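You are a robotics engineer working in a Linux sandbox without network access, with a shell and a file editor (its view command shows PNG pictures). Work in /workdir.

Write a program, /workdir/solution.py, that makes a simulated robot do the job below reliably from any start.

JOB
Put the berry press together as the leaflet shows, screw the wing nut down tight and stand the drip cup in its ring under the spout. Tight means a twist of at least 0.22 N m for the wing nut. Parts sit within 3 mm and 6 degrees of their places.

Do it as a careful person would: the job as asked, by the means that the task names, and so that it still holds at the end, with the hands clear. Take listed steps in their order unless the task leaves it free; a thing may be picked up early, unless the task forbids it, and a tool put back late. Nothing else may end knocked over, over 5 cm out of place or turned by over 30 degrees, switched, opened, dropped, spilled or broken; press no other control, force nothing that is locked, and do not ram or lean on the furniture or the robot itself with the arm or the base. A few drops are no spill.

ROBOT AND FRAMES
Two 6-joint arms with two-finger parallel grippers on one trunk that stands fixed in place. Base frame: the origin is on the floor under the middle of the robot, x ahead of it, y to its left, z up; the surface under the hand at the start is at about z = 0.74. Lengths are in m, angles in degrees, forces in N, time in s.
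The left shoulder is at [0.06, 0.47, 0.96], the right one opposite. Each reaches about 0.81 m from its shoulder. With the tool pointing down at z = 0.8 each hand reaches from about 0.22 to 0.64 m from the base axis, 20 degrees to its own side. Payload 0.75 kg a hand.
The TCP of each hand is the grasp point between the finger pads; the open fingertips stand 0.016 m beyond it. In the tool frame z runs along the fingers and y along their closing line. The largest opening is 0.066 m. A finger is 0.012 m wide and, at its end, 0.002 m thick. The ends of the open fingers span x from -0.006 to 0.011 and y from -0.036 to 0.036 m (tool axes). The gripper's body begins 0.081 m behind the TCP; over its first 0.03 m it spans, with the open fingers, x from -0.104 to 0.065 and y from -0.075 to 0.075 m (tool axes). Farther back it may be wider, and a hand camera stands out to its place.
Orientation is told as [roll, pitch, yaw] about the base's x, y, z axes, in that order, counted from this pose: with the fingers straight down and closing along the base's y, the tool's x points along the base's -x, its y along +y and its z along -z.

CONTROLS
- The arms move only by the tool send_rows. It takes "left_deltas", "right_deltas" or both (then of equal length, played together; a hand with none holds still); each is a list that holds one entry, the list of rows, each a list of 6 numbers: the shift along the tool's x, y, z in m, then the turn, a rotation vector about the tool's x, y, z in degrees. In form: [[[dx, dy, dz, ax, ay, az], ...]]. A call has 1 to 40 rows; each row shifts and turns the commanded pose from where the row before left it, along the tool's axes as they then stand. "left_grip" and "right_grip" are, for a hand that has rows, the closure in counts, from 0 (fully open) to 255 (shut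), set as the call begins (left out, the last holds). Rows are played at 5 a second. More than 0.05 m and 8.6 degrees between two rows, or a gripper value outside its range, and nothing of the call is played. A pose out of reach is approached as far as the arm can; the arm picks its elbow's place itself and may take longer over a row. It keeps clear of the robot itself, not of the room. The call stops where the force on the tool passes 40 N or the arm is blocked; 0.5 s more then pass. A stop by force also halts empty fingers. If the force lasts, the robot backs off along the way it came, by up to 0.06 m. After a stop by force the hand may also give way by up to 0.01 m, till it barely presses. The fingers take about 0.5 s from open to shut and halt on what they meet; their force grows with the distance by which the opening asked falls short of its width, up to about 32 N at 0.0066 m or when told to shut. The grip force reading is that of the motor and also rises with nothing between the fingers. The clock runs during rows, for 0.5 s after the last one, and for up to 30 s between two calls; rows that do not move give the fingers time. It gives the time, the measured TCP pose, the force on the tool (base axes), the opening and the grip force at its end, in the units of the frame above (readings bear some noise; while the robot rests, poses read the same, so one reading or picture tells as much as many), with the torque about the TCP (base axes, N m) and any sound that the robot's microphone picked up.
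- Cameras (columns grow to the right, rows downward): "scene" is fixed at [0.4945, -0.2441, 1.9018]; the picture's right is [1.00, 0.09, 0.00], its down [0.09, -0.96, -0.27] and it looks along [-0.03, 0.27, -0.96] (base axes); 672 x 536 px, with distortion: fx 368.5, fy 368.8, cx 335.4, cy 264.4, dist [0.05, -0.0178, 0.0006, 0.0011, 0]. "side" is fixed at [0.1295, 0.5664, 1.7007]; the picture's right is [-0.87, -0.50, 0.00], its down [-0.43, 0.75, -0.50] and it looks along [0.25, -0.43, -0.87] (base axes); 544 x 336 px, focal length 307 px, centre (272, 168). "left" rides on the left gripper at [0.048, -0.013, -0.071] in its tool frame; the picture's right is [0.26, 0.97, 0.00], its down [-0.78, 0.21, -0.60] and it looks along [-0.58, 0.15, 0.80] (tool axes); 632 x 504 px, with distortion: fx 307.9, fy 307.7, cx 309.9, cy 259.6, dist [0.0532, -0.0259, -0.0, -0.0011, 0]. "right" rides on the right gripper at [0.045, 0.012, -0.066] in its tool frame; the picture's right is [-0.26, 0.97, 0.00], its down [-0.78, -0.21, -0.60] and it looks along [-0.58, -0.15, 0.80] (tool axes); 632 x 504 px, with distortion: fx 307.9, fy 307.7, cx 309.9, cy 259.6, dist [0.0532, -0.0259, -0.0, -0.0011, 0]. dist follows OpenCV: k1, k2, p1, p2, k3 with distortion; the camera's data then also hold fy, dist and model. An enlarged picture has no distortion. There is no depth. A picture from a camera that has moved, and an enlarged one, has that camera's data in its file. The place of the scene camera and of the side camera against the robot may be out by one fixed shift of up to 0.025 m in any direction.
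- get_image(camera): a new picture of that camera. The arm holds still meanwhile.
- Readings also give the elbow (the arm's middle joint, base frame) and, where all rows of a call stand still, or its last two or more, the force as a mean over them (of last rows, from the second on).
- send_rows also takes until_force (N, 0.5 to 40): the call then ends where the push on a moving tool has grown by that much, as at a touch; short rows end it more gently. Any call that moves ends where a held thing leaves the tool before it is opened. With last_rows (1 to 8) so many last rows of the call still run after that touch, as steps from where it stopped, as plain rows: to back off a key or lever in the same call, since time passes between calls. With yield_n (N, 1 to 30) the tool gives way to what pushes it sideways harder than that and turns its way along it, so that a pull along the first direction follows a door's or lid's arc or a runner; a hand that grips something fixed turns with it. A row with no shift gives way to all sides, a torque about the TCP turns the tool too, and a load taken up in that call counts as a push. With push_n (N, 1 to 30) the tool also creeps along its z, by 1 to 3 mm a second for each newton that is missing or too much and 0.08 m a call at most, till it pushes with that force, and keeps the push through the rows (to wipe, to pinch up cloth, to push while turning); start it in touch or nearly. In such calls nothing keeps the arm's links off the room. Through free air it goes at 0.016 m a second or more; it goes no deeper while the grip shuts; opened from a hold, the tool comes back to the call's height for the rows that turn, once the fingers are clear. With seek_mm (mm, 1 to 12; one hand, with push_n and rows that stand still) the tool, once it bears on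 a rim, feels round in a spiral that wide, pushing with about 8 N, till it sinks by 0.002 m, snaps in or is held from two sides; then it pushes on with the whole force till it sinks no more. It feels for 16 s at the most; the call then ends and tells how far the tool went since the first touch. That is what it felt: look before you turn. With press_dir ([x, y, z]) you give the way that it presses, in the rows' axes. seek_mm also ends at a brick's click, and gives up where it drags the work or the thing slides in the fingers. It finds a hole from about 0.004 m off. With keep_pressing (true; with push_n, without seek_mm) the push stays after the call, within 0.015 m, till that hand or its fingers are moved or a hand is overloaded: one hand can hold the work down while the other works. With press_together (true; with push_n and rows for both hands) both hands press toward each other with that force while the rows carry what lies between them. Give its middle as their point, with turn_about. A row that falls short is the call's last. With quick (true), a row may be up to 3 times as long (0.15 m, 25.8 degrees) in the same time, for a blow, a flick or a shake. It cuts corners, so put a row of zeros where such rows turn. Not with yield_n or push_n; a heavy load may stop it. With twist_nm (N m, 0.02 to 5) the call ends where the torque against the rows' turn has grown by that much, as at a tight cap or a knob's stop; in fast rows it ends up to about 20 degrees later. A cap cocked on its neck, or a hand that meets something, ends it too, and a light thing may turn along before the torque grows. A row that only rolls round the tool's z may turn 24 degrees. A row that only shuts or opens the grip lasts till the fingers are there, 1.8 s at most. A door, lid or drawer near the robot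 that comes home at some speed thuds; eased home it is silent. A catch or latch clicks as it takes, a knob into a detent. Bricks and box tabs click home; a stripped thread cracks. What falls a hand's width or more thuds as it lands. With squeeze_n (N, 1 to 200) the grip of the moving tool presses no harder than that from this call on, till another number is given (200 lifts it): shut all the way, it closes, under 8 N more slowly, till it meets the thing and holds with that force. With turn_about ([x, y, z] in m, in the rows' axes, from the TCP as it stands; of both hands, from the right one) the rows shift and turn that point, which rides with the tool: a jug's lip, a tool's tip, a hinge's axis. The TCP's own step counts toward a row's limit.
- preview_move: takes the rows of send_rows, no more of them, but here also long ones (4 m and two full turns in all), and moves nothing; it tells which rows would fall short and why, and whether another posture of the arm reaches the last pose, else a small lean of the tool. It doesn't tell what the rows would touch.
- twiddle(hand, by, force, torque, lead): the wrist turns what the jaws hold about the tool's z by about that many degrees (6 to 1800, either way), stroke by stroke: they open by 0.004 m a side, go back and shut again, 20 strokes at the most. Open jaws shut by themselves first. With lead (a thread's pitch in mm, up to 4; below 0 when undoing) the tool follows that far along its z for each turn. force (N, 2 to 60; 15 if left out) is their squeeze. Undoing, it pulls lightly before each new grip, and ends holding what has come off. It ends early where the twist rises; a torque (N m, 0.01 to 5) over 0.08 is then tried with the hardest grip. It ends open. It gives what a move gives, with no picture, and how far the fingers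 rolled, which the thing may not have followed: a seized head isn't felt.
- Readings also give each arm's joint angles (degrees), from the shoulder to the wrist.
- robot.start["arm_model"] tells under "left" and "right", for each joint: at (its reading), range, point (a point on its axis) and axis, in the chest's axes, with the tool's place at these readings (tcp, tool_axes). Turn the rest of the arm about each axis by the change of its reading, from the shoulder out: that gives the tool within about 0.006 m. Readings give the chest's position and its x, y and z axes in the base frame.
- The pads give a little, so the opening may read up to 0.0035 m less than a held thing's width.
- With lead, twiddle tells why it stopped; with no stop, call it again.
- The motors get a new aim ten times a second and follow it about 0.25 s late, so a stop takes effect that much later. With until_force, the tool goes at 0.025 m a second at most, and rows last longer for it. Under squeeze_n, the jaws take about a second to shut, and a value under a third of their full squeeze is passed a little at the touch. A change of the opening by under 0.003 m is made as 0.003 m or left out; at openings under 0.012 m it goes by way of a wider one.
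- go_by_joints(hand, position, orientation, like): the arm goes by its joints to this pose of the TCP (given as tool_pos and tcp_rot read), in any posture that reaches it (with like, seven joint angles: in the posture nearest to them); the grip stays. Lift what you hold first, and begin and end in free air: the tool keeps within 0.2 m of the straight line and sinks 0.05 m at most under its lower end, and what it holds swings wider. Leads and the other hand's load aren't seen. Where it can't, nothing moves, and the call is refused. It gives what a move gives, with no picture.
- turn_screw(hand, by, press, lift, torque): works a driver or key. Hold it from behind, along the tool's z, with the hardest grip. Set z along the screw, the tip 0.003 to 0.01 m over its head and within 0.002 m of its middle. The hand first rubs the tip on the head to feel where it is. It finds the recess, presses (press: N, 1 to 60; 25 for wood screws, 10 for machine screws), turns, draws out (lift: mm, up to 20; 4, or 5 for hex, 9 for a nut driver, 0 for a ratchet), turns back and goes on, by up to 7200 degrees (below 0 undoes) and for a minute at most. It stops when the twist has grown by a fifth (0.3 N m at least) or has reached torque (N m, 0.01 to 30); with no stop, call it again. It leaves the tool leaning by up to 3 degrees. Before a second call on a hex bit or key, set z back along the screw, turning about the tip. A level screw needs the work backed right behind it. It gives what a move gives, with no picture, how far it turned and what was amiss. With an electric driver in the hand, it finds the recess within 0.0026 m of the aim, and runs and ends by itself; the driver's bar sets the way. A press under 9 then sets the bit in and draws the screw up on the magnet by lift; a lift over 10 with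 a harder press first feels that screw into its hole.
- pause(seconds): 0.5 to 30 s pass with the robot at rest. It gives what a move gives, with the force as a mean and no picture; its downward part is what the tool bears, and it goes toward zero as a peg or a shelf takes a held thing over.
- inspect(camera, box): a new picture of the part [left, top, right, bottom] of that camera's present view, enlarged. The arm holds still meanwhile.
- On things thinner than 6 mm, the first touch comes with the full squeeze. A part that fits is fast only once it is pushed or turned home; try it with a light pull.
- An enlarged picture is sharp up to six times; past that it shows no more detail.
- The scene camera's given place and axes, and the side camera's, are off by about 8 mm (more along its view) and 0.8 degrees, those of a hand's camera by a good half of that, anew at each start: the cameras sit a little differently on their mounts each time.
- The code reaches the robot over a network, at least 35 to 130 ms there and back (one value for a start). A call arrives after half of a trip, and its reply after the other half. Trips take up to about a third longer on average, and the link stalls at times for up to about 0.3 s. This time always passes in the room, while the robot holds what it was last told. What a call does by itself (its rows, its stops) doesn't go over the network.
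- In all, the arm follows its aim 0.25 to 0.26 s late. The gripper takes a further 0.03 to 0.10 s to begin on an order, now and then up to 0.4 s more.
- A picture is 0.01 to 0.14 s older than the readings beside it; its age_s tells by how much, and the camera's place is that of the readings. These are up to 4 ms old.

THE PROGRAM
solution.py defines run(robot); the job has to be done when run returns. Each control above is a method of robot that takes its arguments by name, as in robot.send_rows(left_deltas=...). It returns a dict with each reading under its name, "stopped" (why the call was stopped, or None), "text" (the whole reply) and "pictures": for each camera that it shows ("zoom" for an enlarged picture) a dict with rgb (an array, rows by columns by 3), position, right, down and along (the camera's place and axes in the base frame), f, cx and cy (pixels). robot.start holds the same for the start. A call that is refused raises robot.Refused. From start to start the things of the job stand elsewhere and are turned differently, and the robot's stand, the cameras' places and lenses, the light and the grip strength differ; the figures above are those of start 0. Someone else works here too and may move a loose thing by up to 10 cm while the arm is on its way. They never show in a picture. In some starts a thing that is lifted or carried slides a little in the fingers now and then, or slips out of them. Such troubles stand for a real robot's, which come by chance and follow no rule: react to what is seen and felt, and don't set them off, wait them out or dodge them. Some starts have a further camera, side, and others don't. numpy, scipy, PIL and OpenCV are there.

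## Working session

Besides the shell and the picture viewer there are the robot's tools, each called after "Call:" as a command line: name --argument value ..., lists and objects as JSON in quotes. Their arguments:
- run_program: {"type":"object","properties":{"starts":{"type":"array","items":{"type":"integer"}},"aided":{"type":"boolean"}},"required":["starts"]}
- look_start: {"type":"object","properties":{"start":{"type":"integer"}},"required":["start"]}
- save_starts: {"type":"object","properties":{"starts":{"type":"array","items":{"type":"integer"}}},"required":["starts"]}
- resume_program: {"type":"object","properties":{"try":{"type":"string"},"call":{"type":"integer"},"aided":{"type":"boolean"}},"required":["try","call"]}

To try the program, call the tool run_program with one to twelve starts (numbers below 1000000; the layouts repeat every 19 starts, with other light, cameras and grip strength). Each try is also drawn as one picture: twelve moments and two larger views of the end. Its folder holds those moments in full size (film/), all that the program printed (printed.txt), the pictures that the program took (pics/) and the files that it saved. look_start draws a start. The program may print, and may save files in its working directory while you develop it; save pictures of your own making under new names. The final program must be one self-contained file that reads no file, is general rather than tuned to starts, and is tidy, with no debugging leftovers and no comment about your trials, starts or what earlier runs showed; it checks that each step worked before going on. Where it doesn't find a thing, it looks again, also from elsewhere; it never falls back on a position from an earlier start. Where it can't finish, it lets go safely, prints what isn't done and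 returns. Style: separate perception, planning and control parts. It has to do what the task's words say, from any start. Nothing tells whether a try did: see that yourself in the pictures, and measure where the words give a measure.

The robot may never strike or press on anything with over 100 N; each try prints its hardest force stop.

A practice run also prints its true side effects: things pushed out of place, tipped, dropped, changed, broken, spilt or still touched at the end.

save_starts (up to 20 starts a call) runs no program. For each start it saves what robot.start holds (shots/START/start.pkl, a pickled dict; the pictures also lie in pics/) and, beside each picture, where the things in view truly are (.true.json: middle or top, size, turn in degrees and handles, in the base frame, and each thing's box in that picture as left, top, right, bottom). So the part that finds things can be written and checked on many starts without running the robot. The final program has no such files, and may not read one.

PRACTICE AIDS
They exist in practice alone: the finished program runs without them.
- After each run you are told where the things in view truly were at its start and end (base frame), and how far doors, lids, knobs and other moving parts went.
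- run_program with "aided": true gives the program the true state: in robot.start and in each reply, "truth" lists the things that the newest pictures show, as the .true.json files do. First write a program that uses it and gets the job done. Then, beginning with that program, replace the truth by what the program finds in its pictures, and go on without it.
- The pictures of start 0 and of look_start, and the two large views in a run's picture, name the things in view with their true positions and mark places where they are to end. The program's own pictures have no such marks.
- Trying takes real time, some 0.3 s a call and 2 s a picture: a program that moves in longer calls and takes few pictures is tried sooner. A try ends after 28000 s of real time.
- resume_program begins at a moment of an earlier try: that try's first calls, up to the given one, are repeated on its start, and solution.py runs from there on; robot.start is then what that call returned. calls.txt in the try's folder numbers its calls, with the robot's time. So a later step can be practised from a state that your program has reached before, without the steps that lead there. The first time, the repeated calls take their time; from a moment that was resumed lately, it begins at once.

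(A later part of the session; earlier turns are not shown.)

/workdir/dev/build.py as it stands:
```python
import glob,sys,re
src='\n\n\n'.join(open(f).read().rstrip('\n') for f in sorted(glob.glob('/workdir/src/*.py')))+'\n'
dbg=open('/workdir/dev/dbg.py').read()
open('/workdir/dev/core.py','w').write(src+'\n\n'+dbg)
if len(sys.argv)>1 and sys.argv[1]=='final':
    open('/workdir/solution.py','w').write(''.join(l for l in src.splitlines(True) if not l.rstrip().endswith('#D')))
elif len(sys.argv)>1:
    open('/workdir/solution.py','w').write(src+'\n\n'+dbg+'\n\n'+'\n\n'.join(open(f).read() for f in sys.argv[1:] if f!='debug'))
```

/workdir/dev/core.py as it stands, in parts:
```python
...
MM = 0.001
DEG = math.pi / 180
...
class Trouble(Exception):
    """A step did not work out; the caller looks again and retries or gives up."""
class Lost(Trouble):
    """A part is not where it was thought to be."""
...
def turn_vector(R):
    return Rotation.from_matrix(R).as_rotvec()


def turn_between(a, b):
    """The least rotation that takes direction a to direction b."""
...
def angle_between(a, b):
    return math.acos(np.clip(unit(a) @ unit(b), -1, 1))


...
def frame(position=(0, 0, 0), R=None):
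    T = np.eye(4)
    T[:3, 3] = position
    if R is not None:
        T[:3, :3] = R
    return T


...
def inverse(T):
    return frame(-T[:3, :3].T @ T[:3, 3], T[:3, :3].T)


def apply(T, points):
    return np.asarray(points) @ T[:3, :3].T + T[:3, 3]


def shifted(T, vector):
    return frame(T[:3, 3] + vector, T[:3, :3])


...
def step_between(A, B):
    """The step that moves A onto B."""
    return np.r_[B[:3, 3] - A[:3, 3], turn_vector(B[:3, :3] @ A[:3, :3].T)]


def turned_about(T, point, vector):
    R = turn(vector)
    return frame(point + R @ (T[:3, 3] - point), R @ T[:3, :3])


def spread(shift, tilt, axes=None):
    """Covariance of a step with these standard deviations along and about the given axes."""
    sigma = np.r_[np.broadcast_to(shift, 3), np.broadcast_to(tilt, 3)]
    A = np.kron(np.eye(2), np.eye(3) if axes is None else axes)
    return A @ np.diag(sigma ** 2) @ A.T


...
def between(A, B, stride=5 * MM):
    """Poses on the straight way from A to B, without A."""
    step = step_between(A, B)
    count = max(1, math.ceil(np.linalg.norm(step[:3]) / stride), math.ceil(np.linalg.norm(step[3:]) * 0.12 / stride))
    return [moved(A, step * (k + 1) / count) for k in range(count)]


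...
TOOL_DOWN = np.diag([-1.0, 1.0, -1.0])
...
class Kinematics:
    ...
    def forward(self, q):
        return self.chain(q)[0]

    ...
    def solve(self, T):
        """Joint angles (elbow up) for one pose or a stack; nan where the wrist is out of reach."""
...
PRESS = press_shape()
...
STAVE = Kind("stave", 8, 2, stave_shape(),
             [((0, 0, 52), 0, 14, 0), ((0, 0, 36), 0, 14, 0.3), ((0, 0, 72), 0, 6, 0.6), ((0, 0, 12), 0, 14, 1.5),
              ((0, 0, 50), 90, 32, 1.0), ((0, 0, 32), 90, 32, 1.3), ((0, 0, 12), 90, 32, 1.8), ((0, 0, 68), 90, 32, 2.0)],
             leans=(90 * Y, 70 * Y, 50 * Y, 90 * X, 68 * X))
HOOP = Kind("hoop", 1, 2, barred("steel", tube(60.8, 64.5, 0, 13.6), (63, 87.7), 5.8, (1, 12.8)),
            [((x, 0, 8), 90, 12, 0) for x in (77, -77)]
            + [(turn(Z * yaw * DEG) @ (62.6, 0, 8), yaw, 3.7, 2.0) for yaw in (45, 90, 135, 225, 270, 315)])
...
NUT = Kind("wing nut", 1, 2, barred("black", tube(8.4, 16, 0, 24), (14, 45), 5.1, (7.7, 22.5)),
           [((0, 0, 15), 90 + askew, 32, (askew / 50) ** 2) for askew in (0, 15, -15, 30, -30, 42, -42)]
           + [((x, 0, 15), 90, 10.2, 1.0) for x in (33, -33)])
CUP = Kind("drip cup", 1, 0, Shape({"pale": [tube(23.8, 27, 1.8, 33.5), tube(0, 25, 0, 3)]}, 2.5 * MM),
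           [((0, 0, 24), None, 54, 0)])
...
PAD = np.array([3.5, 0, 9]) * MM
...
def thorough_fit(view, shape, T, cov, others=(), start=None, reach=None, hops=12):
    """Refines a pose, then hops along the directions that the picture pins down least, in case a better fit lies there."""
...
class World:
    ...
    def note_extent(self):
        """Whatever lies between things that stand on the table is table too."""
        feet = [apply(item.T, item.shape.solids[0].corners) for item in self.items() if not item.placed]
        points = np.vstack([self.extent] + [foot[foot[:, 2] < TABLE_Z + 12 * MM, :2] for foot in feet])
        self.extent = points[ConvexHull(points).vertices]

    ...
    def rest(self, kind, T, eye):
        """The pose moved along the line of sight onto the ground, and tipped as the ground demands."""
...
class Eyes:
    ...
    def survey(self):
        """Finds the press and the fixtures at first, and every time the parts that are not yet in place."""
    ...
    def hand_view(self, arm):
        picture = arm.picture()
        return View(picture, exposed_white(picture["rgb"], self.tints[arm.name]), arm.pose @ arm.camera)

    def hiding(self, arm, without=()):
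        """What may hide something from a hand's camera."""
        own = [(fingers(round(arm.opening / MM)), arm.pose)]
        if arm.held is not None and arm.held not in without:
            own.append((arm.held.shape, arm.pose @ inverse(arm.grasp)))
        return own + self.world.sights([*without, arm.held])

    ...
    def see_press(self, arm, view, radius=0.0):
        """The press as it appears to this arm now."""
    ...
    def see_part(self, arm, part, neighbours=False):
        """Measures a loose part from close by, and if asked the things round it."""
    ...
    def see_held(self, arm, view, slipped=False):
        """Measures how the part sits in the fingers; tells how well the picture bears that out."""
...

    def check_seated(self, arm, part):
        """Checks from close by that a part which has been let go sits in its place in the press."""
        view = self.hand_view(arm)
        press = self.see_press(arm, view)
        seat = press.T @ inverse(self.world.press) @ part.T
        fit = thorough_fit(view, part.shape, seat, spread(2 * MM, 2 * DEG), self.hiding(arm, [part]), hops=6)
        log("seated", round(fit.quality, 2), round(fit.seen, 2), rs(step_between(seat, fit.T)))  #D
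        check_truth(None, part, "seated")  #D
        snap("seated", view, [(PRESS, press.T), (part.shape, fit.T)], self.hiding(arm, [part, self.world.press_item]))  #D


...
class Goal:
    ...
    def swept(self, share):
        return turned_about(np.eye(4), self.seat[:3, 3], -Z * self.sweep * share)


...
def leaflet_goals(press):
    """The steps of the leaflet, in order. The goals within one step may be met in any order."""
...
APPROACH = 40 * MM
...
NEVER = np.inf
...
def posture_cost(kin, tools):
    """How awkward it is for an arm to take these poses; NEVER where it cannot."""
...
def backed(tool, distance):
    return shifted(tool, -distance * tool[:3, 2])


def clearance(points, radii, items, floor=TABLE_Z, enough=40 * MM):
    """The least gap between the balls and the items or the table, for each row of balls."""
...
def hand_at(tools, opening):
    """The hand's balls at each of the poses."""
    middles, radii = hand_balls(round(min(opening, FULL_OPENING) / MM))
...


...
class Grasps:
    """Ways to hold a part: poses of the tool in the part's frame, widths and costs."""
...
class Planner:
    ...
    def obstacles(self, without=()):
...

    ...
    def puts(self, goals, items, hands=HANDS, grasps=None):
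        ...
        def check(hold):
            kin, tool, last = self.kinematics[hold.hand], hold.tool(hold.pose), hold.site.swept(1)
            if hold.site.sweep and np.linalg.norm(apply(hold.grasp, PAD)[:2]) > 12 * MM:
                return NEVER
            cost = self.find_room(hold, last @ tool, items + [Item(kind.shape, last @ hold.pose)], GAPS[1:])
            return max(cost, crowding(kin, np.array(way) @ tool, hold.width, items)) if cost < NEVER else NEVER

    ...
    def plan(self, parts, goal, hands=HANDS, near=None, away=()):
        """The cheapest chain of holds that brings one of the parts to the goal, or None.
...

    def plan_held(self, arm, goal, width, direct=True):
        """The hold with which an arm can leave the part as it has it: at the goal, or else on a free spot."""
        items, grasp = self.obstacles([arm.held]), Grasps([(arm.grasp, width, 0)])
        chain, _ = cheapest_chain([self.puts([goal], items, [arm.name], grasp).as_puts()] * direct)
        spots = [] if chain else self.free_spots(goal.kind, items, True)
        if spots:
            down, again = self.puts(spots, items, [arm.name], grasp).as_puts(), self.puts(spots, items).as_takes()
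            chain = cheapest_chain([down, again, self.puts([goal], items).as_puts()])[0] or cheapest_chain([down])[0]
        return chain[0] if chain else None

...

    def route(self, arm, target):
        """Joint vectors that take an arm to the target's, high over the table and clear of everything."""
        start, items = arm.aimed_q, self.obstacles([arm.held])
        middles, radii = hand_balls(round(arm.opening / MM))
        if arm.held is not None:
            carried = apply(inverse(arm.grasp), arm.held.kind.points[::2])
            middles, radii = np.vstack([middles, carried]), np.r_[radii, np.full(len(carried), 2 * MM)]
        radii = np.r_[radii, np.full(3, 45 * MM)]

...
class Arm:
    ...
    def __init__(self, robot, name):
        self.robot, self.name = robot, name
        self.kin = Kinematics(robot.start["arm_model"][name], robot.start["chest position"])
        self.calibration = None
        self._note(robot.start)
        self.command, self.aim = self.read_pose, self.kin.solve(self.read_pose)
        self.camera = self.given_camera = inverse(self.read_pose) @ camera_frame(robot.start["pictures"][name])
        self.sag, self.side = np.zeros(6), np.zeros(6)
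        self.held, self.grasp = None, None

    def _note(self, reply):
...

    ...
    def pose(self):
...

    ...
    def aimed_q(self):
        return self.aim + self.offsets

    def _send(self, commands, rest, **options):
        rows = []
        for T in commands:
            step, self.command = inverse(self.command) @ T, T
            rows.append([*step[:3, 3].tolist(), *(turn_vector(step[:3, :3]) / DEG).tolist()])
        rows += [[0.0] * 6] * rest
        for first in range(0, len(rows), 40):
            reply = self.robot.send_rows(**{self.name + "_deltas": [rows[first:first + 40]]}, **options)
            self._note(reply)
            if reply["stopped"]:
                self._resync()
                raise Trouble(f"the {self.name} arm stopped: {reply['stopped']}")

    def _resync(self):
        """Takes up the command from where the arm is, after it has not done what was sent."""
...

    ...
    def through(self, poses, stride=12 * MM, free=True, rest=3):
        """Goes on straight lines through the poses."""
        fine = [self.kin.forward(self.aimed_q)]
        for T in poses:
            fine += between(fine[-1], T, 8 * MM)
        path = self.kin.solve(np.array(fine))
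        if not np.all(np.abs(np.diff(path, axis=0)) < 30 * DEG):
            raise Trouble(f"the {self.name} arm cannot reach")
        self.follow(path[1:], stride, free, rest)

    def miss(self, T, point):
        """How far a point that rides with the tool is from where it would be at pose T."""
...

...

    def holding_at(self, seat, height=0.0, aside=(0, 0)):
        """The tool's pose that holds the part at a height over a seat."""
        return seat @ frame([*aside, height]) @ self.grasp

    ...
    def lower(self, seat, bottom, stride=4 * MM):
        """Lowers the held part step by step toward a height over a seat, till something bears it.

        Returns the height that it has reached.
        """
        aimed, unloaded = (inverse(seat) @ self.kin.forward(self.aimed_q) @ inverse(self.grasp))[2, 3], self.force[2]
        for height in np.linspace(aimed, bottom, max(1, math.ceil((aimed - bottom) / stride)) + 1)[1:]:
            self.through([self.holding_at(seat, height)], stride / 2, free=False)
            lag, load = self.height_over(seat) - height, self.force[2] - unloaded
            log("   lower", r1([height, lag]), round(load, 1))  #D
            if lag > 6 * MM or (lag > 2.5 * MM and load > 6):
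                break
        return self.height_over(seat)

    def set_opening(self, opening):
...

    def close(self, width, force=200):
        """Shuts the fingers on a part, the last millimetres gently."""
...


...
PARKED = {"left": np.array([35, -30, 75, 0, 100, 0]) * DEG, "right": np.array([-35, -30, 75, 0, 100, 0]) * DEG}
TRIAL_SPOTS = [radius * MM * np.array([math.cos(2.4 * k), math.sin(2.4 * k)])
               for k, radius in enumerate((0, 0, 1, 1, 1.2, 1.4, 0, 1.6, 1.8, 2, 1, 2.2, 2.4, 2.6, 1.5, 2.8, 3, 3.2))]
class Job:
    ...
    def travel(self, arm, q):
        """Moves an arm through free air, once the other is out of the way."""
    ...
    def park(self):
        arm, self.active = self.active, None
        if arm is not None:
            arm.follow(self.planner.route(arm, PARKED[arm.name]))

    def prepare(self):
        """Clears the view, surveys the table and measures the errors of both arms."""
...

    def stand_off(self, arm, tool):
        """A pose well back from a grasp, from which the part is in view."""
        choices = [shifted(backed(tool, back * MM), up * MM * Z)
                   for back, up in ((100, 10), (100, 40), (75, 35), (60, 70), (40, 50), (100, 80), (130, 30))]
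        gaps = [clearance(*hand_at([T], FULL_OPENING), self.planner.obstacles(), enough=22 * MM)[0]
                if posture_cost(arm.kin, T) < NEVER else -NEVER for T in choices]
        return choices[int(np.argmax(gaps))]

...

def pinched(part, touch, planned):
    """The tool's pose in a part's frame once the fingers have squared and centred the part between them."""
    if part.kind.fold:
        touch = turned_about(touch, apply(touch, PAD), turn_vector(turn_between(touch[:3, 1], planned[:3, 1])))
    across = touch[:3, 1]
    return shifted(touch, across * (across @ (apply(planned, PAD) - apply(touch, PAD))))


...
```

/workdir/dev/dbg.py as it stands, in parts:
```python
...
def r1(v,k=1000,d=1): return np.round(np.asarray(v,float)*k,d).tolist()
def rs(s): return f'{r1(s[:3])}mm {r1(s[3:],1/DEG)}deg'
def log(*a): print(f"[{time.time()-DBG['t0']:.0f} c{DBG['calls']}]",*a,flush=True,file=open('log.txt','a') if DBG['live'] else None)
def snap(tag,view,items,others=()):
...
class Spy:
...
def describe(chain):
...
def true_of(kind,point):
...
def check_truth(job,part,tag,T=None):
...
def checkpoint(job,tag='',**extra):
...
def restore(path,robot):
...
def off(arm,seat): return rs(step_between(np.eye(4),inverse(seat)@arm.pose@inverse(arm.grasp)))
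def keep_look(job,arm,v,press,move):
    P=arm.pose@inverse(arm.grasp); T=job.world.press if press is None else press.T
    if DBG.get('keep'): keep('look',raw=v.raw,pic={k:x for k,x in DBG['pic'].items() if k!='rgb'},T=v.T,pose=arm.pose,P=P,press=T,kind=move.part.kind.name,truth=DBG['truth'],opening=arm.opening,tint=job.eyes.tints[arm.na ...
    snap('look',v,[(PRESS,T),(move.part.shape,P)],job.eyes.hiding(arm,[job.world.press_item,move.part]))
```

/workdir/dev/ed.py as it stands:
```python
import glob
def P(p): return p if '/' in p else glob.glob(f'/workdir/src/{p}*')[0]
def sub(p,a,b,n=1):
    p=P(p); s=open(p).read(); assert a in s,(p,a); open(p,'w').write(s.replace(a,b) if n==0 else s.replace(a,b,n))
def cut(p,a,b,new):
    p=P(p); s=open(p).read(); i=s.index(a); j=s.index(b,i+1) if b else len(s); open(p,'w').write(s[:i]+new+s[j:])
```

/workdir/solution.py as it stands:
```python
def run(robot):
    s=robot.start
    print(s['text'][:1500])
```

View /workdir/start0/pics/000_scene.png

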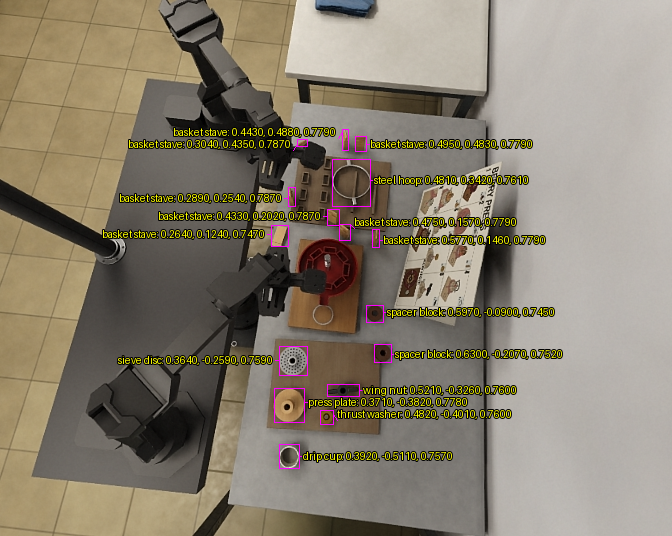

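```bash
cd /workdir; cat > /tmp/e.py <<'EOF'
import sys; sys.path.insert(0,'dev')
from ed import *
# ---- arm
sub('50','''            if reply["stopped"]:
                self._resync()
                raise Trouble(f"the {self.name} arm stopped: {reply['stopped']}")''','''            if reply["stopped"] or "out of reach" in reply["text"]:
                log("STOP", reply["text"][:400])  #D
                self._resync()
                raise Trouble(f"the {self.name} arm stopped: {reply['stopped'] or 'out of reach'}")''')
sub('50','''        self.sag, self.side = np.zeros(6), np.zeros(6)

    def follow''','''        self.sag, self.side, self.adrift = np.zeros(6), np.zeros(6), True

    def anchor(self):
        """Makes the command exactly known again after a stop, by an absolute move on the spot in free air."""
        if self.adrift:
            angles = Rotation.from_matrix(self.command[:3, :3] @ TOOL_DOWN).as_euler("xyz", degrees=True)
            before = self.read_pose  #D
            self._note(self.robot.go_by_joints(hand=self.name, position=self.command[:3, 3].tolist(),
                                               orientation=angles.tolist(), like=self.joint_readings))
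            log("anchor", rs(step_between(before, self.read_pose)), rs(step_between(self.command, self.read_pose)))  #D
            self.adrift = False

    def follow''')
sub('50','''        self.sag, self.side = np.zeros(6), np.zeros(6)
        self.held, self.grasp = None, None''','''        self.sag, self.side, self.adrift = np.zeros(6), np.zeros(6), False
        self.held, self.grasp, self.pinch = None, None, 0.0''')
sub('50','''        return self.aim + self.offsets
''','''        return self.aim + self.offsets

    @property
    def aimed_pose(self):
        return self.kin.forward(self.aimed_q)

    @property
    def held_pose(self):
        return self.pose @ inverse(self.grasp)
''')
sub('50','fine = [self.kin.forward(self.aimed_q)]','fine = [self.aimed_pose]')
cut('50','    def holding_at','            self.through([self.holding_at','''    def holding_at(self, seat, height=0.0):
        """The tool's pose that holds the part at a height over a seat."""
        return shifted(seat, height * Z) @ self.grasp

    def height_over(self, seat):
        return self.held_pose[2, 3] - seat[2, 3]

    def lower(self, seat, bottom, stride=4 * MM):
        """Lowers the held part step by step toward a height over a seat, till something bears it.

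        Returns the height that it has reached.
        """
        aimed, unloaded = (self.aimed_pose @ inverse(self.grasp) - seat)[2, 3], self.force[2]
        for height in np.linspace(aimed, bottom, max(1, math.ceil((aimed - bottom) / stride)) + 1)[1:]:
''')
sub('38','arm.pose @ inverse(arm.grasp)','arm.held_pose',0)
cut('38','    def check_seated',None,'''    def sits(self, arm, part):
        """Whether a part that has been built in is seen in its place."""
        view = self.hand_view(arm)
        press = self.see_press(arm, view)
        seat = press.T @ inverse(self.world.press) @ part.T
        fit = thorough_fit(view, part.shape, seat, spread(0.8 * MM, 1 * DEG), self.hiding(arm, [part]), hops=3)
        log("seated", round(fit.quality, 2), round(fit.support, 2), round(fit.seen, 2), rs(step_between(seat, fit.T)))  #D
        check_truth(None, part, "seated")  #D
        snap(f"seated {fit.quality:.2f}", view, [(PRESS, press.T), (part.shape, fit.T)], self.hiding(arm, [part, self.world.press_item]))  #D
        return fit.quality > 0.45
''')
# ---- planner
sub('42','''    def route(self''','''    def stand_off(self, arm, take):
        """Joint angles for a pose well back from a take, with the part in view and a clear way to it."""
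        tool, items, choices = take.tool(take.pose), self.obstacles(), []
        near, righting = shifted(tool, APPROACH * take.room), turn_vector(turn_between(tool[:3, 2], -Z))
        for share, back, up in itertools.product((0, 0.3, 0.55), (100, 75, 130, 50), (10, 40, 70)):
            T = shifted(backed(turned_about(tool, apply(tool, PAD), share * righting), back * MM), up * MM * Z)
            way, sight = between(near, T, 20 * MM), apply(inverse(T @ arm.camera), take.site.middle)
            if posture_cost(arm.kin, np.array(way)).max() < NEVER and angle_between(sight, Z) < 31 * DEG:
                gaps = clearance(*hand_at(way, take.opening), items, enough=25 * MM)
                cost = share + abs(back + up - 115) / 100 + (25 - gaps[-1] / MM) / 10 + max(5 - gaps.min() / MM, 0) / 2
                choices.append((cost, T))
        return arm.kin.solve(min(choices, key=lambda pair: pair[0], default=(0, near))[1])

    def route(self''')
sub('42','''    def plan_held(self, arm, goal, width, direct=True):
        """The hold with which an arm can leave the part as it has it: at the goal, or else on a free spot."""
        items, grasp = self.obstacles([arm.held]), Grasps([(arm.grasp, width, 0)])''','''    def plan_held(self, arm, goal, direct=True):
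        """The hold with which an arm can leave the part as it has it: at the goal, or else on a free spot."""
        items, grasp = self.obstacles([arm.held]), Grasps([(arm.grasp, arm.pinch, 0)])''')
sub('dev/dbg.py',"def keep_look(job,arm,v,press,move):","def keep_look(job,arm,v,press):")
sub('dev/dbg.py',"kind=move.part.kind.name","kind=arm.held.kind.name")
sub('dev/dbg.py',"(move.part.shape,P)],job.eyes.hiding(arm,[job.world.press_item,move.part]))","(arm.held.shape,P)],job.eyes.hiding(arm,[job.world.press_item,arm.held]))")
sub('60','''            arm.follow(self.planner.route(arm, PARKED[arm.name]))
''','''            arm.follow(self.planner.route(arm, PARKED[arm.name]))
            arm.anchor()
''')
cut('60','    def stand_off','def pinched','''    def approach(self, goal, away=()):
        """Plans the way of a part to a goal, and goes over the plan with a hand near the part."""
        parts = [part for part in self.world.parts if part.kind is goal.kind and not part.placed]
        if not parts:
            raise Lost(f"no {goal.kind.name} is to be seen")
        chain = self.planner.plan(parts, goal, away=away)
        for _ in range(4):
            if chain is None:
                break
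            log("=====", goal.name, describe(chain))  #D
            take = chain[0]
            arm, part, tool = self.arms[take.hand], take.site, take.tool(take.pose)
            self.travel(arm, self.planner.stand_off(arm, take))
            part.fresh = False
            self.eyes.see_part(arm, part, neighbours=True)
            chain = (self.planner.plan([part], goal, [arm.name], tool, away)
                     or self.planner.plan(parts, goal, away=away))
            if chain and (chain[0].hand, chain[0].site) == (arm.name, part):
                if np.linalg.norm(step_between(tool, chain[0].tool(chain[0].pose))[3:]) > 25 * DEG:
                    self.travel(arm, self.planner.stand_off(arm, chain[0]))
                log("chain", describe(chain))  #D
                return chain
        raise Trouble(f"no {goal.kind.name} can be brought to its place")

    def pick(self, take):
        """Takes up a part, after a last look at it from just in front."""
        arm, part = self.arms[take.hand], take.site
        part.T = take.pose
        arm.set_opening(take.opening)
        arm.through([shifted(take.tool(part.T), share * APPROACH * take.room) for share in (1.2, 1)], 20 * MM)
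        self.eyes.see_part(arm, part)
        check_truth(self, part, "near")  #D
        tool = take.tool(part.T)
        arm.through([shifted(tool, distance * MM * take.room) for distance in (30, 18)])
        arm.through([shifted(tool, 6 * MM * take.room)])
        arm.through([tool], free=False)
        log("at part", r1(arm.pose[:3, :3].T @ arm.miss(tool, PAD)))  #D
        arm.close(take.width, 12 if part.kind is CUP else 200)
        log("closed", r1([arm.opening, take.width]))  #D
        if not -4.5 * MM < arm.opening - take.width < 3 * MM:
            arm.set_opening(take.opening)
            arm.through([shifted(tool, APPROACH * take.room)], free=False)
            raise Lost(f"the fingers did not close on the {part.kind.name}")
        arm.held, arm.grasp, arm.pinch = part, pinched(part, inverse(part.T) @ arm.pose, take.grasp), take.width
        arm.through([shifted(tool, step) for step in take.lift], free=False)

    def sight(self, arm, put):
        """Looks at the held part and the press; returns the part's seat as it appears to this arm."""
        for _ in range(2):
            view = self.eyes.hand_view(arm)
            held = self.eyes.see_held(arm, view)
            press = self.eyes.see_press(arm, view) if put.site.in_press else None
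            keep_look(self, arm, view, press)  #D
            if press is None:
                return put.pose
            if press.quality > 0.5 and held:
                return press.T @ inverse(self.world.press) @ put.pose
        raise Trouble(f"the {arm.held.kind.name} and its place cannot be made out")

    def hover(self, arm, put):
        """Carries the held part to the start of its approach; returns its seat as seen from there."""
        first = put.site.approach[0]
        self.travel(arm, arm.kin.solve(arm.holding_at(shifted(put.pose, first), 8 * MM)))
        arm.through([arm.holding_at(shifted(put.pose, first))])
        return self.sight(arm, put)

    def feel_in(self, arm, put, seat):
        """Tries spots round the seat, lightly, till the part passes the rim; returns the seat where it did."""
        entry = put.site.entry
        for k, aside in enumerate(TRIAL_SPOTS):
            spot = seat @ frame([*aside, 0])
            for height in (6, 3, 1) if k % 3 == 0 else (3, 1):
                arm.through([arm.holding_at(spot, entry + height * MM)])
            log("try", k, off(arm, seat))  #D
            if arm.lower(spot, max(entry - 11 * MM, -3 * MM)) < max(entry - 6 * MM, 1.5 * MM):
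                log("in", k, off(arm, seat))  #D
                return spot
            arm.through([arm.holding_at(spot, entry + (6 if k % 3 < 2 else 10) * MM)], 4 * MM, free=False)
            if k % 3 == 2:
                seat = self.sight(arm, put)
        raise Trouble(f"the {arm.held.kind.name} does not go in")

    def insert(self, arm, put, seat):
        """Takes the held part from the start of its approach down onto its seat."""
        goal = put.site
        arm.through([arm.holding_at(shifted(seat, shift)) for shift in goal.approach[:-1]])
        arm.through([arm.holding_at(shifted(seat, goal.approach[-1]))])
        seat = self.sight(arm, put)
        checkpoint(self, goal.name, put=put, seat=seat)  #D
        if goal.sweep:
            return self.start_thread(arm, put, seat)
        if goal.in_press:
            seat = self.feel_in(arm, put, seat)
            if arm.height_over(seat) > 8 * MM:
                arm.lower(seat, 4 * MM, 12 * MM)
        height = arm.lower(seat, -3 * MM if goal.in_press else -22 * MM)
        log("down", off(arm, seat))  #D
        if goal.in_press and height > 4 * MM:
            raise Trouble(f"the {goal.kind.name} does not go all the way down")
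        arm.through([arm.holding_at(seat, height - 1 * MM)], free=False)

    def put(self, put, goal):
        """Leaves the held part where planned. If it has moved in the fingers, its way to the goal is planned anew."""
        arm = self.arms[put.hand]
        for _ in range(3):
            seat = self.hover(arm, put)
            slip = step_between(put.grasp @ frame(PAD), arm.grasp @ frame(PAD))
            log("slip", rs(slip))  #D
            if np.linalg.norm(slip[:3]) < 4 * MM and np.linalg.norm(slip[3:]) < 5 * DEG:
                break
            planned, put = put, self.planner.plan_held(arm, goal) or put
            log("anew", describe([put]))  #D
            if put is planned:
                break
        else:
            seat = self.hover(arm, put)
        try:
            self.insert(arm, put, seat)
        except Trouble:
            arm.through([arm.holding_at(shifted(seat, shift)) for shift in put.site.approach[::-1]], free=False)
            raise
        self.let_go(arm, put)

    def let_go(self, arm, put):
        part, goal, tool = arm.held, put.site, arm.aimed_pose
        part.T = goal.swept(1) @ put.pose if goal.in_press else self.world.rest(part.kind, arm.held_pose, 9 * Z)
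        part.placed, part.fresh, arm.held, goal.part = goal.in_press, False, None, part
        arm.set_opening(put.opening)
        arm.through([shifted(tool, APPROACH * put.room)], free=False)
        if goal.in_press and not self.eyes.sits(arm, part):
            log("DOUBT", goal.name)  #D

    def fulfil(self, goal):
        """Brings a part to a goal, by way of free spots if need be, and starts afresh after any trouble."""
        troubles = 0
        for _ in range(12):
            try:
                if self.active is not None and self.active.held is not None:
                    put = self.planner.plan_held(self.active, goal, direct=troubles % 2)
                else:
                    take, put = self.approach(goal)[:2]
                    self.pick(take)
                self.put(put, goal)
            except Trouble as trouble:
                print(f"{goal.name}: {trouble}")
                log("TROUBLE", trouble)  #D
                troubles += 1
                self.recover()
            if goal.part is not None:
                return
        raise Trouble(f"{goal.name} is not in its place")

    def recover(self):
        """Unless the working hand still has its part, clears the view and looks the table over again."""
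        arm = self.active
        if arm is not None:
            if arm.held is not None and arm.opening > max(arm.pinch - 5 * MM, 0.5 * MM):
                return
            arm.held = None
            arm.through([backed(arm.pose, 30 * MM)], free=False)
        self.park()
        self.eyes.survey()

    def assemble(self):
        self.prepare()
        checkpoint(self, "ready")  #D
        for goal in itertools.chain(*self.steps):
            self.fulfil(goal)
        self.park()


''')
EOF
python3 /tmp/e.py
cat > dev/e_nut.py <<'EOF'
def start_thread(self, arm, put, seat):
    for h in (6,3):
        arm.through([arm.holding_at(seat,h*MM)])
    log('at',off(arm,seat),r1(arm.force,1))
    h=arm.lower(seat,-16*MM,2*MM)
    log('low',off(arm,seat),r1(arm.force,1))
    self.sight(arm,put); check_truth(self,arm.held,'nut',arm.held_pose)
    log('seen',off(arm,seat))
    checkpoint(self,'nut down',put=put,seat=seat)
    for k in range(1,7):
        T=turned_about(seat,seat[:3,3],-Z*15*DEG*k)
        arm.through([arm.holding_at(T,h-2.5*MM)],8*MM,free=False)
        log('turn',k,off(arm,T),r1(arm.force,1))
    v=self.eyes.hand_view(arm); self.eyes.see_held(arm,v); keep_look(self,arm,v,None); check_truth(self,arm.held,'nut',arm.held_pose)
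    log(true_of(NUT,seat[:3,3]))
    for dz in (0,3,6):
        arm.through([arm.holding_at(T,h+dz*MM)],8*MM,free=False)
        log('pull',dz,off(arm,T),r1(arm.force,1))
    arm.through([arm.holding_at(T,h-1*MM)],8*MM,free=False)
Job.start_thread=start_thread
def run(robot):
    job,_=restore('/workdir/runs/021_start9/ck0546_before_nut.pkl',Spy(robot))
    job.world.extent=np.zeros((0,2)); job.world.note_extent()
    for a in job.arms.values(): a.adrift=False; a.pinch=0
    job.steps=leaflet_goals(job.world.press)
    goal=job.steps[-2][0]
    take,put=job.approach(goal)[:2]; job.pick(take); job.put(put,goal)
    log(true_of(NUT,put.pose[:3,3]))
    checkpoint(job,'nut on',put=put)
EOF
python3 dev/build.py dev/e_nut.py && python3 -c "import solution"
```

```text
(no output)
```

Call:
resume_program --try "021_start9" --call 546 --aided true

```text
start 9: the program crashed; ended at 1172 s after 25 calls; force stops 0; side effects: bp nut is still touched; picture: runs/023_start9/film.png
truly, at the start (base frame, m): sieve disc middle [0.38, -0.346, 0.759], turned 119.0 degrees; basket stave middle [0.283, -0.006, 0.779], turned -168.0 degrees; basket stave middle [0.292, 0.201, 0.787], turned 88.0 degrees; basket stave middle [0.512, 0.31, 0.787], turned 101.0 degrees; basket stave middle [0.292, 0.109, 0.787], turned 102.0 degrees; basket stave middle [0.352, 0.163, 0.787], turned -90.0 degrees; basket stave middle [0.45, 0.273, 0.787], turned -149.0 degrees; basket stave middle [0.389, 0.379, 0.779], turned 169.0 degrees; basket stave middle [0.317, 0.405, 0.779], turned -3.0 degrees; steel hoop middle [0.521, 0.142, 0.761], turned 175.0 degrees; press plate middle [0.501, -0.607, 0.77], turned -13.0 degrees; spacer block middle [0.622, -0.216, 0.745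], turned 62.0 degrees; spacer block middle [0.592, -0.36, 0.753], turned 96.0 degrees; thrust washer middle [0.458, -0.51, 0.76], turned -90.0 degrees; drip cup middle [0.305, -0.611, 0.757], turned 165.0 degrees; wing nut middle [0.497, -0.319, 0.76], turned 92.0 degrees
truly, at the end (base frame, m): sieve disc middle [0.438, -0.08, 0.825], turned -32.0 degrees; basket stave middle [0.438, -0.025, 0.853], turned 90.0 degrees; basket stave middle [0.463, -0.105, 0.856], turned 136.0 degrees; basket stave middle [0.399, -0.041, 0.853], turned -45.0 degrees; basket stave middle [0.493, -0.08, 0.853], turned 180.0 degrees; basket stave middle [0.477, -0.041, 0.853], turned 45.0 degrees; basket stave middle [0.383, -0.08, 0.853], turned 0.0 degrees; basket stave middle [0.438, -0.135, 0.853], turned 90.0 degrees; basket stave middle [0.399, -0.119, 0.853], turned -135.0 degrees; steel hoop middle [0.52, 0.142, 0.761], turned 174.0 degrees; press plate middle [0.438, -0.08, 0.915], turned -94.0 degrees; spacer block middle [0.429, 0.137, 0.766], turned -69.0 degrees; spacer block middle [0.438, 0.077, 0.752], turned -164.0 degrees; thrust washer middle [0.438, -0.078, 0.949], turned -49.0 degrees; drip cup middle [0.305, -0.611, 0.757], turned 165.0 degrees; wing nut middle [0.436, -0.081, 0.976], turned -104.0 degrees
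Traceback (most recent call last):
  File "solution.py", line 2271, in run
    take,put=job.approach(goal)[:2]; job.pick(take); job.put(put,goal)
                                                     ~~~~~~~^^^^^^^^^^
  File "solution.py", line 2121, in put
    self.insert(arm, put, seat)
    ~~~~~~~~~~~^^^^^^^^^^^^^^^^
  File "solution.py", line 2094, in insert
    return self.start_thread(arm, put, seat)
           ~~~~~~~~~~~~~~~~~^^^^^^^^^^^^^^^^
  File "solution.py", line 2256, in start_thread
    arm.through([arm.holding_at(T,h-2.5*MM)],8*MM,free=False)
    ~~~~~~~~~~~^^^^^^^^^^^^^^^^^^^^^^^^^^^^^^^^^^^^^^^^^^^^^^
  File "solution.py", line 1896, in through
    raise Trouble(f"the {self.name} arm cannot reach")
<run_path>.Trouble: the right arm cannot reach
```

```bash
cd /workdir; cat runs/023_start9/log.txt | cut -c1-220; head -5 runs/023_start9/calls.txt | cut -c1-200; sed -n '360,366p;545,550p' runs/023_start9/calls.txt | cut -c1-200; sed -n '360,366p;545,548p' runs/021_start9/calls.txt | cut -c1-200
```

```text
[487 c546] ===== wing nut at[50,-32]:r 0.1 w32z15 t14 o54 > wing :r 0.3 w32z15 t15 o47 up
[491 c548]   creep [-0.2, -0.6, 0.1]mm [-0.1, -0.1, -0.0]deg
[492 c548] see wing nut 0.79 0.87 [-2.4, -1.7, 0.8]mm [-0.4, 3.4, -0.6]deg
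[492 c548] chain at[50,-32]:r 0.1 w32z15 t14 o54 > wing :r 0.3 w32z15 t15 o47 up
[494 c551]   creep [-0.0, -0.2, 0.4]mm [-0.1, -0.1, 0.0]deg
[494 c551] see wing nut 0.77 0.89 [-1.4, 0.5, 0.4]mm [1.0, 1.8, -0.1]deg
[494 c551]   TRUE near est-true [3.4, -1.5, -1.3] tilt 4.2 0 dyaw 0.2
[496 c554] at part [2.3, -0.9, -0.2]
[497 c556] closed [31.5, 32.0]
[505 c560]   creep [0.7, -0.2, 0.3]mm [0.2, -0.2, 0.0]deg
[505 c560] held 0 0.65 0.67 [0.7, 0.5, -0.4]mm [-1.1, 2.2, 0.1]deg [0.11, 0.14, 0.17]
[505 c560] press 0.74 0.31 [0.6, 1.1, -1.1]mm [0.1, -0.1, -0.1]deg [0.17, 0.18, 0.27]
[505 c560] slip [-2.4, -0.3, -0.8]mm [-1.0, -1.7, 0.3]deg
[509 c563]   creep [0.4, -0.4, 0.3]mm [0.1, -0.2, -0.0]deg
[509 c563] held 0 0.65 0.65 [-0.2, 0.1, 0.2]mm [-0.3, 0.1, -0.0]deg [0.11, 0.16, 0.19]
[509 c563] press 0.75 0.29 [0.4, 1.0, -1.2]mm [0.2, -0.1, -0.1]deg [0.18, 0.18, 0.27]
[512 c565] at [-1.9, 1.2, 6.7]mm [0.3, 0.6, 0.1]deg [4.0, 4.1, 9.8]
[515 c566]    lower [1.1, 5.3] 2.1
[517 c567]    lower [-0.8, 7.1] 3.3
[517 c567] low [-1.6, 1.3, 6.3]mm [0.5, 0.9, 0.1]deg [3.1, 3.4, 13.1]
[518 c568]   creep [0.6, -0.6, -0.1]mm [0.2, -0.1, -0.1]deg
[518 c568] held 0 0.66 0.68 [-0.7, -0.1, -0.2]mm [-0.2, -2.6, 0.3]deg [0.1, 0.13, 0.17]
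[519 c568] press 0.73 0.3 [0.7, 0.7, -1.2]mm [0.2, -0.1, -0.1]deg [0.17, 0.18, 0.28]
[519 c568]   TRUE nut est-true [6.3, -0.0, -1.9] tilt 1.5 2 dyaw -0.5
[519 c568] seen [-0.9, 2.1, 6.2]mm [0.8, -1.5, -0.3]deg
[523 c569] turn 1 [-0.6, 0.1, 7.0]mm [0.4, 0.4, -0.2]deg [7.3, 7.7, 3.1]
[526 c570] turn 2 [-0.3, -0.4, 7.3]mm [-0.1, 0.4, 2.5]deg [8.8, 9.1, 4.2]
1 6.1 s send_rows
2 11.2 s send_rows
3 11.3 s get_image
4 11.5 s inspect
5 11.6 s inspect
360 758.3 s send_rows
361 759.8 s send_rows
362 759.9 s get_image
363 761.8 s send_rows
364 763.2 s send_rows
365 764.7 s send_rows
366 766.5 s send_rows
545 1117.6 s send_rows
546 1117.7 s get_image
547 1126.2 s send_rows
548 1126.4 s get_image
549 1128.1 s send_rows
550 1130.3 s send_rows
360 757.8 s send_rows
361 759.2 s send_rows
362 759.3 s get_image
363 761.2 s send_rows
364 762.7 s send_rows
365 764.1 s send_rows
366 766.0 s send_rows
545 1117.4 s send_rows
546 1117.5 s get_image
547 1126.7 s send_rows
548 1126.8 s get_image
```

View /workdir/runs/023_start9/film.png

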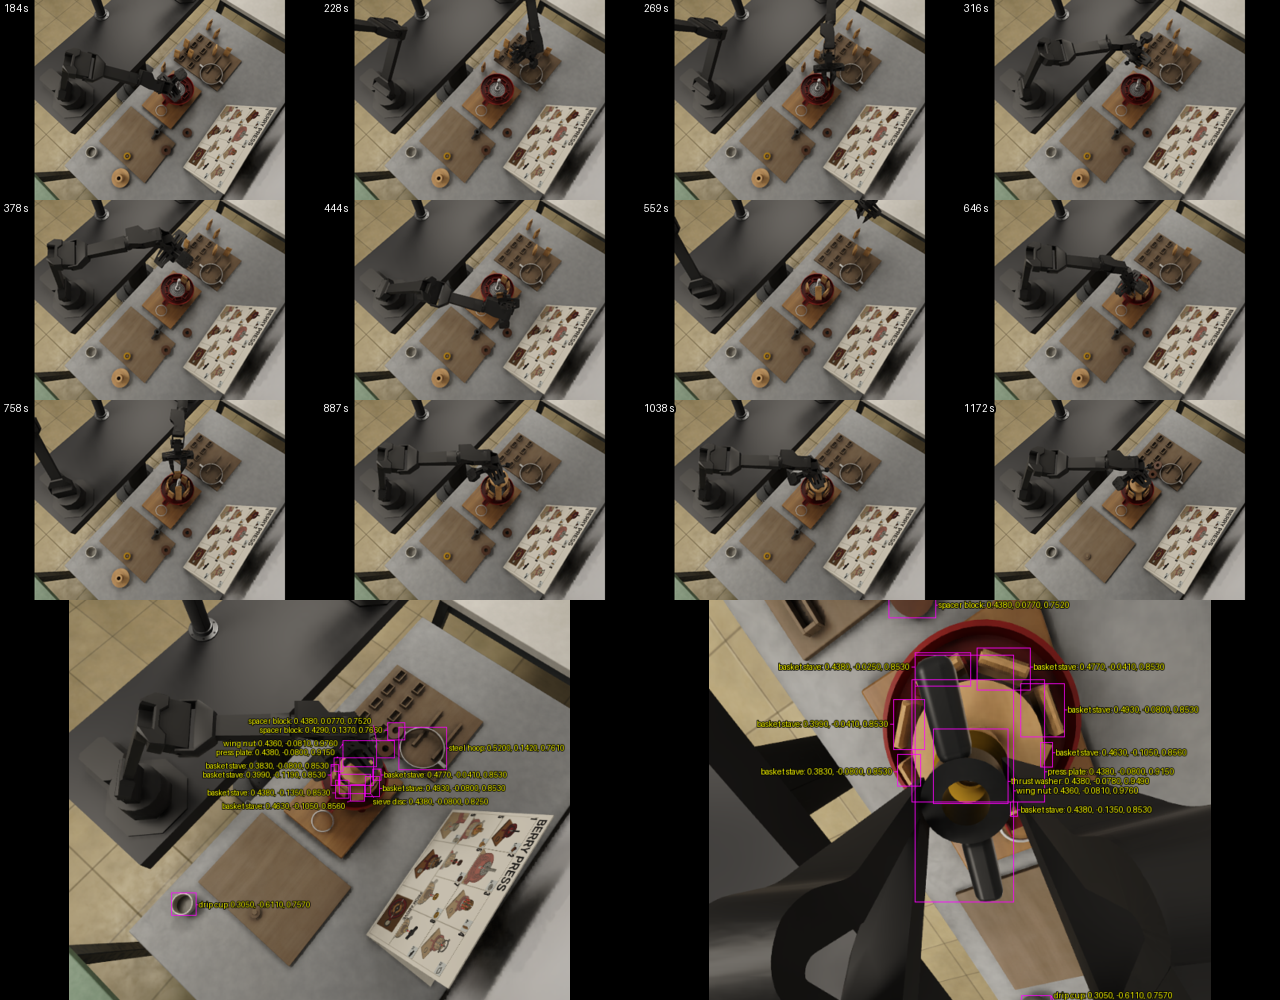

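```bash
cd /workdir; export OMP_NUM_THREADS=1; python3 dev/build.py; python3 - <<'EOF'
import sys; sys.path.insert(0,'dev')
from plan import *
k=KIN['right']; print(k.low/DEG,k.high/DEG,k.bend/DEG)
job,ex=restore(__import__('glob').glob('runs/023_start9/ck*nut_down.pkl')[0],None)
a=job.arms['right']; seat=ex['seat']
for d in range(0,91,15):
    T=turned_about(seat,seat[:3,3],-Z*d*DEG); print(d,r1(k.solve(a.holding_at(T,0.004)),1/DEG,0))
EOF
```

```text
[-175.         -104.           19.21175255 -175.            8.
 -175.        ] [175.  70. 178. 175. 126. 175.] 11.211752546433743
0 [42.0, 30.0, 65.0, 10.0, 72.0, 144.0]
15 [43.0, 28.0, 68.0, 6.0, 69.0, 161.0]
30 [45.0, 28.0, 69.0, 2.0, 67.0, 179.0]
45 [47.0, 28.0, 69.0, -3.0, 67.0, -163.0]
60 [48.0, 29.0, 67.0, -8.0, 70.0, -145.0]
75 [50.0, 31.0, 64.0, -12.0, 74.0, -128.0]
90 [51.0, 34.0, 59.0, -14.0, 80.0, -113.0]
```

```bash
cd /workdir; cat > /tmp/e.py <<'EOF'
import sys; sys.path.insert(0,'dev')
from ed import *
sub('42','''            if hold.site.sweep and np.linalg.norm(apply(hold.grasp, PAD)[:2]) > 12 * MM:
                return NEVER
''','''            off_axis = hold.site.sweep and np.linalg.norm(apply(hold.grasp, PAD)[:2]) > 12 * MM
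            if off_axis or np.abs(np.diff(kin.solve(np.array(way) @ tool), axis=0)).max() > 100 * DEG:
                return NEVER
''')
cut('dev/e_nut.py','def run',None,'''def run(robot):
    job=Job(Spy(robot)); job.prepare()
    for goal in itertools.chain(*job.steps):
        if goal.kind in (STAVE,HOOP,CUP): continue
        job.fulfil(goal)
    log(true_of(NUT,goal.seat[:3,3]))
    checkpoint(job,'nut on')
''')
EOF
python3 /tmp/e.py; python3 dev/build.py dev/e_nut.py && python3 -c "import solution"
```

```text
(no output)
```

Call:
run_program --starts '[9,3]' --aided true

```text
start 9: the program ran to its end; ended at 594 s after 290 calls; force stops 0; side effects: none; picture: runs/024_start9/film.png
truly, at the start (base frame, m): sieve disc middle [0.38, -0.346, 0.759], turned 119.0 degrees; basket stave middle [0.283, -0.006, 0.779], turned -168.0 degrees; basket stave middle [0.292, 0.201, 0.787], turned 88.0 degrees; basket stave middle [0.512, 0.31, 0.787], turned 101.0 degrees; basket stave middle [0.292, 0.109, 0.787], turned 102.0 degrees; basket stave middle [0.352, 0.163, 0.787], turned -90.0 degrees; basket stave middle [0.45, 0.273, 0.787], turned -149.0 degrees; basket stave middle [0.389, 0.379, 0.779], turned 169.0 degrees; basket stave middle [0.317, 0.405, 0.779], turned -3.0 degrees; steel hoop middle [0.521, 0.142, 0.761], turned 175.0 degrees; press plate middle [0.501, -0.607, 0.77], turned -13.0 degrees; spacer block middle [0.622, -0.216, 0.745], turned 62.0 degrees; spacer block middle [0.592, -0.36, 0.753], turned 96.0 degrees; thrust washer middle [0.458, -0.51, 0.76], turned -90.0 degrees; drip cup middle [0.305, -0.611, 0.757], turned 165.0 degrees; wing nut middle [0.497, -0.319, 0.76], turned 92.0 degrees
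truly, at the end (base frame, m): sieve disc middle [0.439, -0.08, 0.825], turned -32.0 degrees; basket stave middle [0.283, -0.006, 0.779], turned -168.0 degrees; basket stave middle [0.292, 0.201, 0.787], turned 88.0 degrees; basket stave middle [0.512, 0.31, 0.787], turned 101.0 degrees; basket stave middle [0.292, 0.109, 0.787], turned 102.0 degrees; basket stave middle [0.352, 0.163, 0.787], turned -90.0 degrees; basket stave middle [0.45, 0.273, 0.787], turned -149.0 degrees; basket stave middle [0.389, 0.379, 0.779], turned 169.0 degrees; basket stave middle [0.317, 0.405, 0.779], turned -3.0 degrees; steel hoop middle [0.521, 0.142, 0.761], turned 175.0 degrees; press plate middle [0.438, -0.08, 0.866], turned -108.0 degrees; spacer block middle [0.438, -0.08, 0.912], turned 105.0 degrees; spacer block middle [0.438, -0.079, 0.901], turned 131.0 degrees; thrust washer middle [0.438, -0.08, 0.922], turned -42.0 degrees; drip cup middle [0.305, -0.611, 0.757], turned 165.0 degrees; wing nut middle [0.438, -0.08, 0.95], turned 164.0 degrees
upper spacer block: no spacer block can be brought to its place

start 3: the program ran to its end; ended at 598 s after 277 calls; force stops 0; side effects: none; picture: runs/024_start3/film.png
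truly, at the start (base frame, m): sieve disc middle [0.298, -0.174, 0.759], turned 177.0 degrees; basket stave middle [0.414, 0.173, 0.767], turned 90.0 degrees; basket stave middle [0.287, 0.567, 0.779], turned -4.0 degrees; basket stave middle [0.38, 0.335, 0.787], turned -84.0 degrees; basket stave middle [0.474, 0.309, 0.787], turned -2.0 degrees; basket stave middle [0.412, 0.271, 0.787], turned 76.0 degrees; basket stave middle [0.537, 0.186, 0.779], turned -82.0 degrees; basket stave middle [0.328, 0.535, 0.779], turned -95.0 degrees; basket stave middle [0.422, 0.2, 0.767], turned -90.0 degrees; steel hoop middle [0.471, 0.477, 0.758], turned -161.0 degrees; press plate middle [0.323, -0.424, 0.775], turned -5.0 degrees; spacer block middle [0.689, -0.28, 0.745], turned 84.0 degrees; spacer block middle [0.518, -0.299, 0.753], turned 156.0 degrees; thrust washer middle [0.408, -0.36, 0.76], turned -90.0 degrees; drip cup middle [0.498, -0.48, 0.757], turned -118.0 degrees; wing nut middle [0.511, -0.153, 0.76], turned -4.0 degrees
truly, at the end (base frame, m): sieve disc middle [0.388, 0.069, 0.825], turned 33.0 degrees; basket stave middle [0.413, 0.174, 0.767], turned 90.0 degrees; basket stave middle [0.287, 0.567, 0.779], turned -4.0 degrees; basket stave middle [0.38, 0.335, 0.787], turned -84.0 degrees; basket stave middle [0.474, 0.309, 0.787], turned -2.0 degrees; basket stave middle [0.412, 0.271, 0.787], turned 76.0 degrees; basket stave middle [0.537, 0.186, 0.779], turned -82.0 degrees; basket stave middle [0.328, 0.535, 0.779], turned -95.0 degrees; basket stave middle [0.421, 0.2, 0.767], turned -90.0 degrees; steel hoop middle [0.471, 0.477, 0.758], turned -161.0 degrees; press plate middle [0.388, 0.07, 0.866], turned 147.0 degrees; spacer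 block middle [0.388, 0.07, 0.901], turned 95.0 degrees; spacer block middle [0.388, 0.071, 0.912], turned -59.0 degrees; thrust washer middle [0.388, 0.071, 0.922], turned -179.0 degrees; drip cup middle [0.498, -0.48, 0.757], turned -118.0 degrees; wing nut middle [0.402, -0.001, 0.841], turned 5.0 degrees
sieve disc: the right arm stopped: stopped in row 6 (right hand): the held thing left the tool; the commanded pose is now the measured one
```

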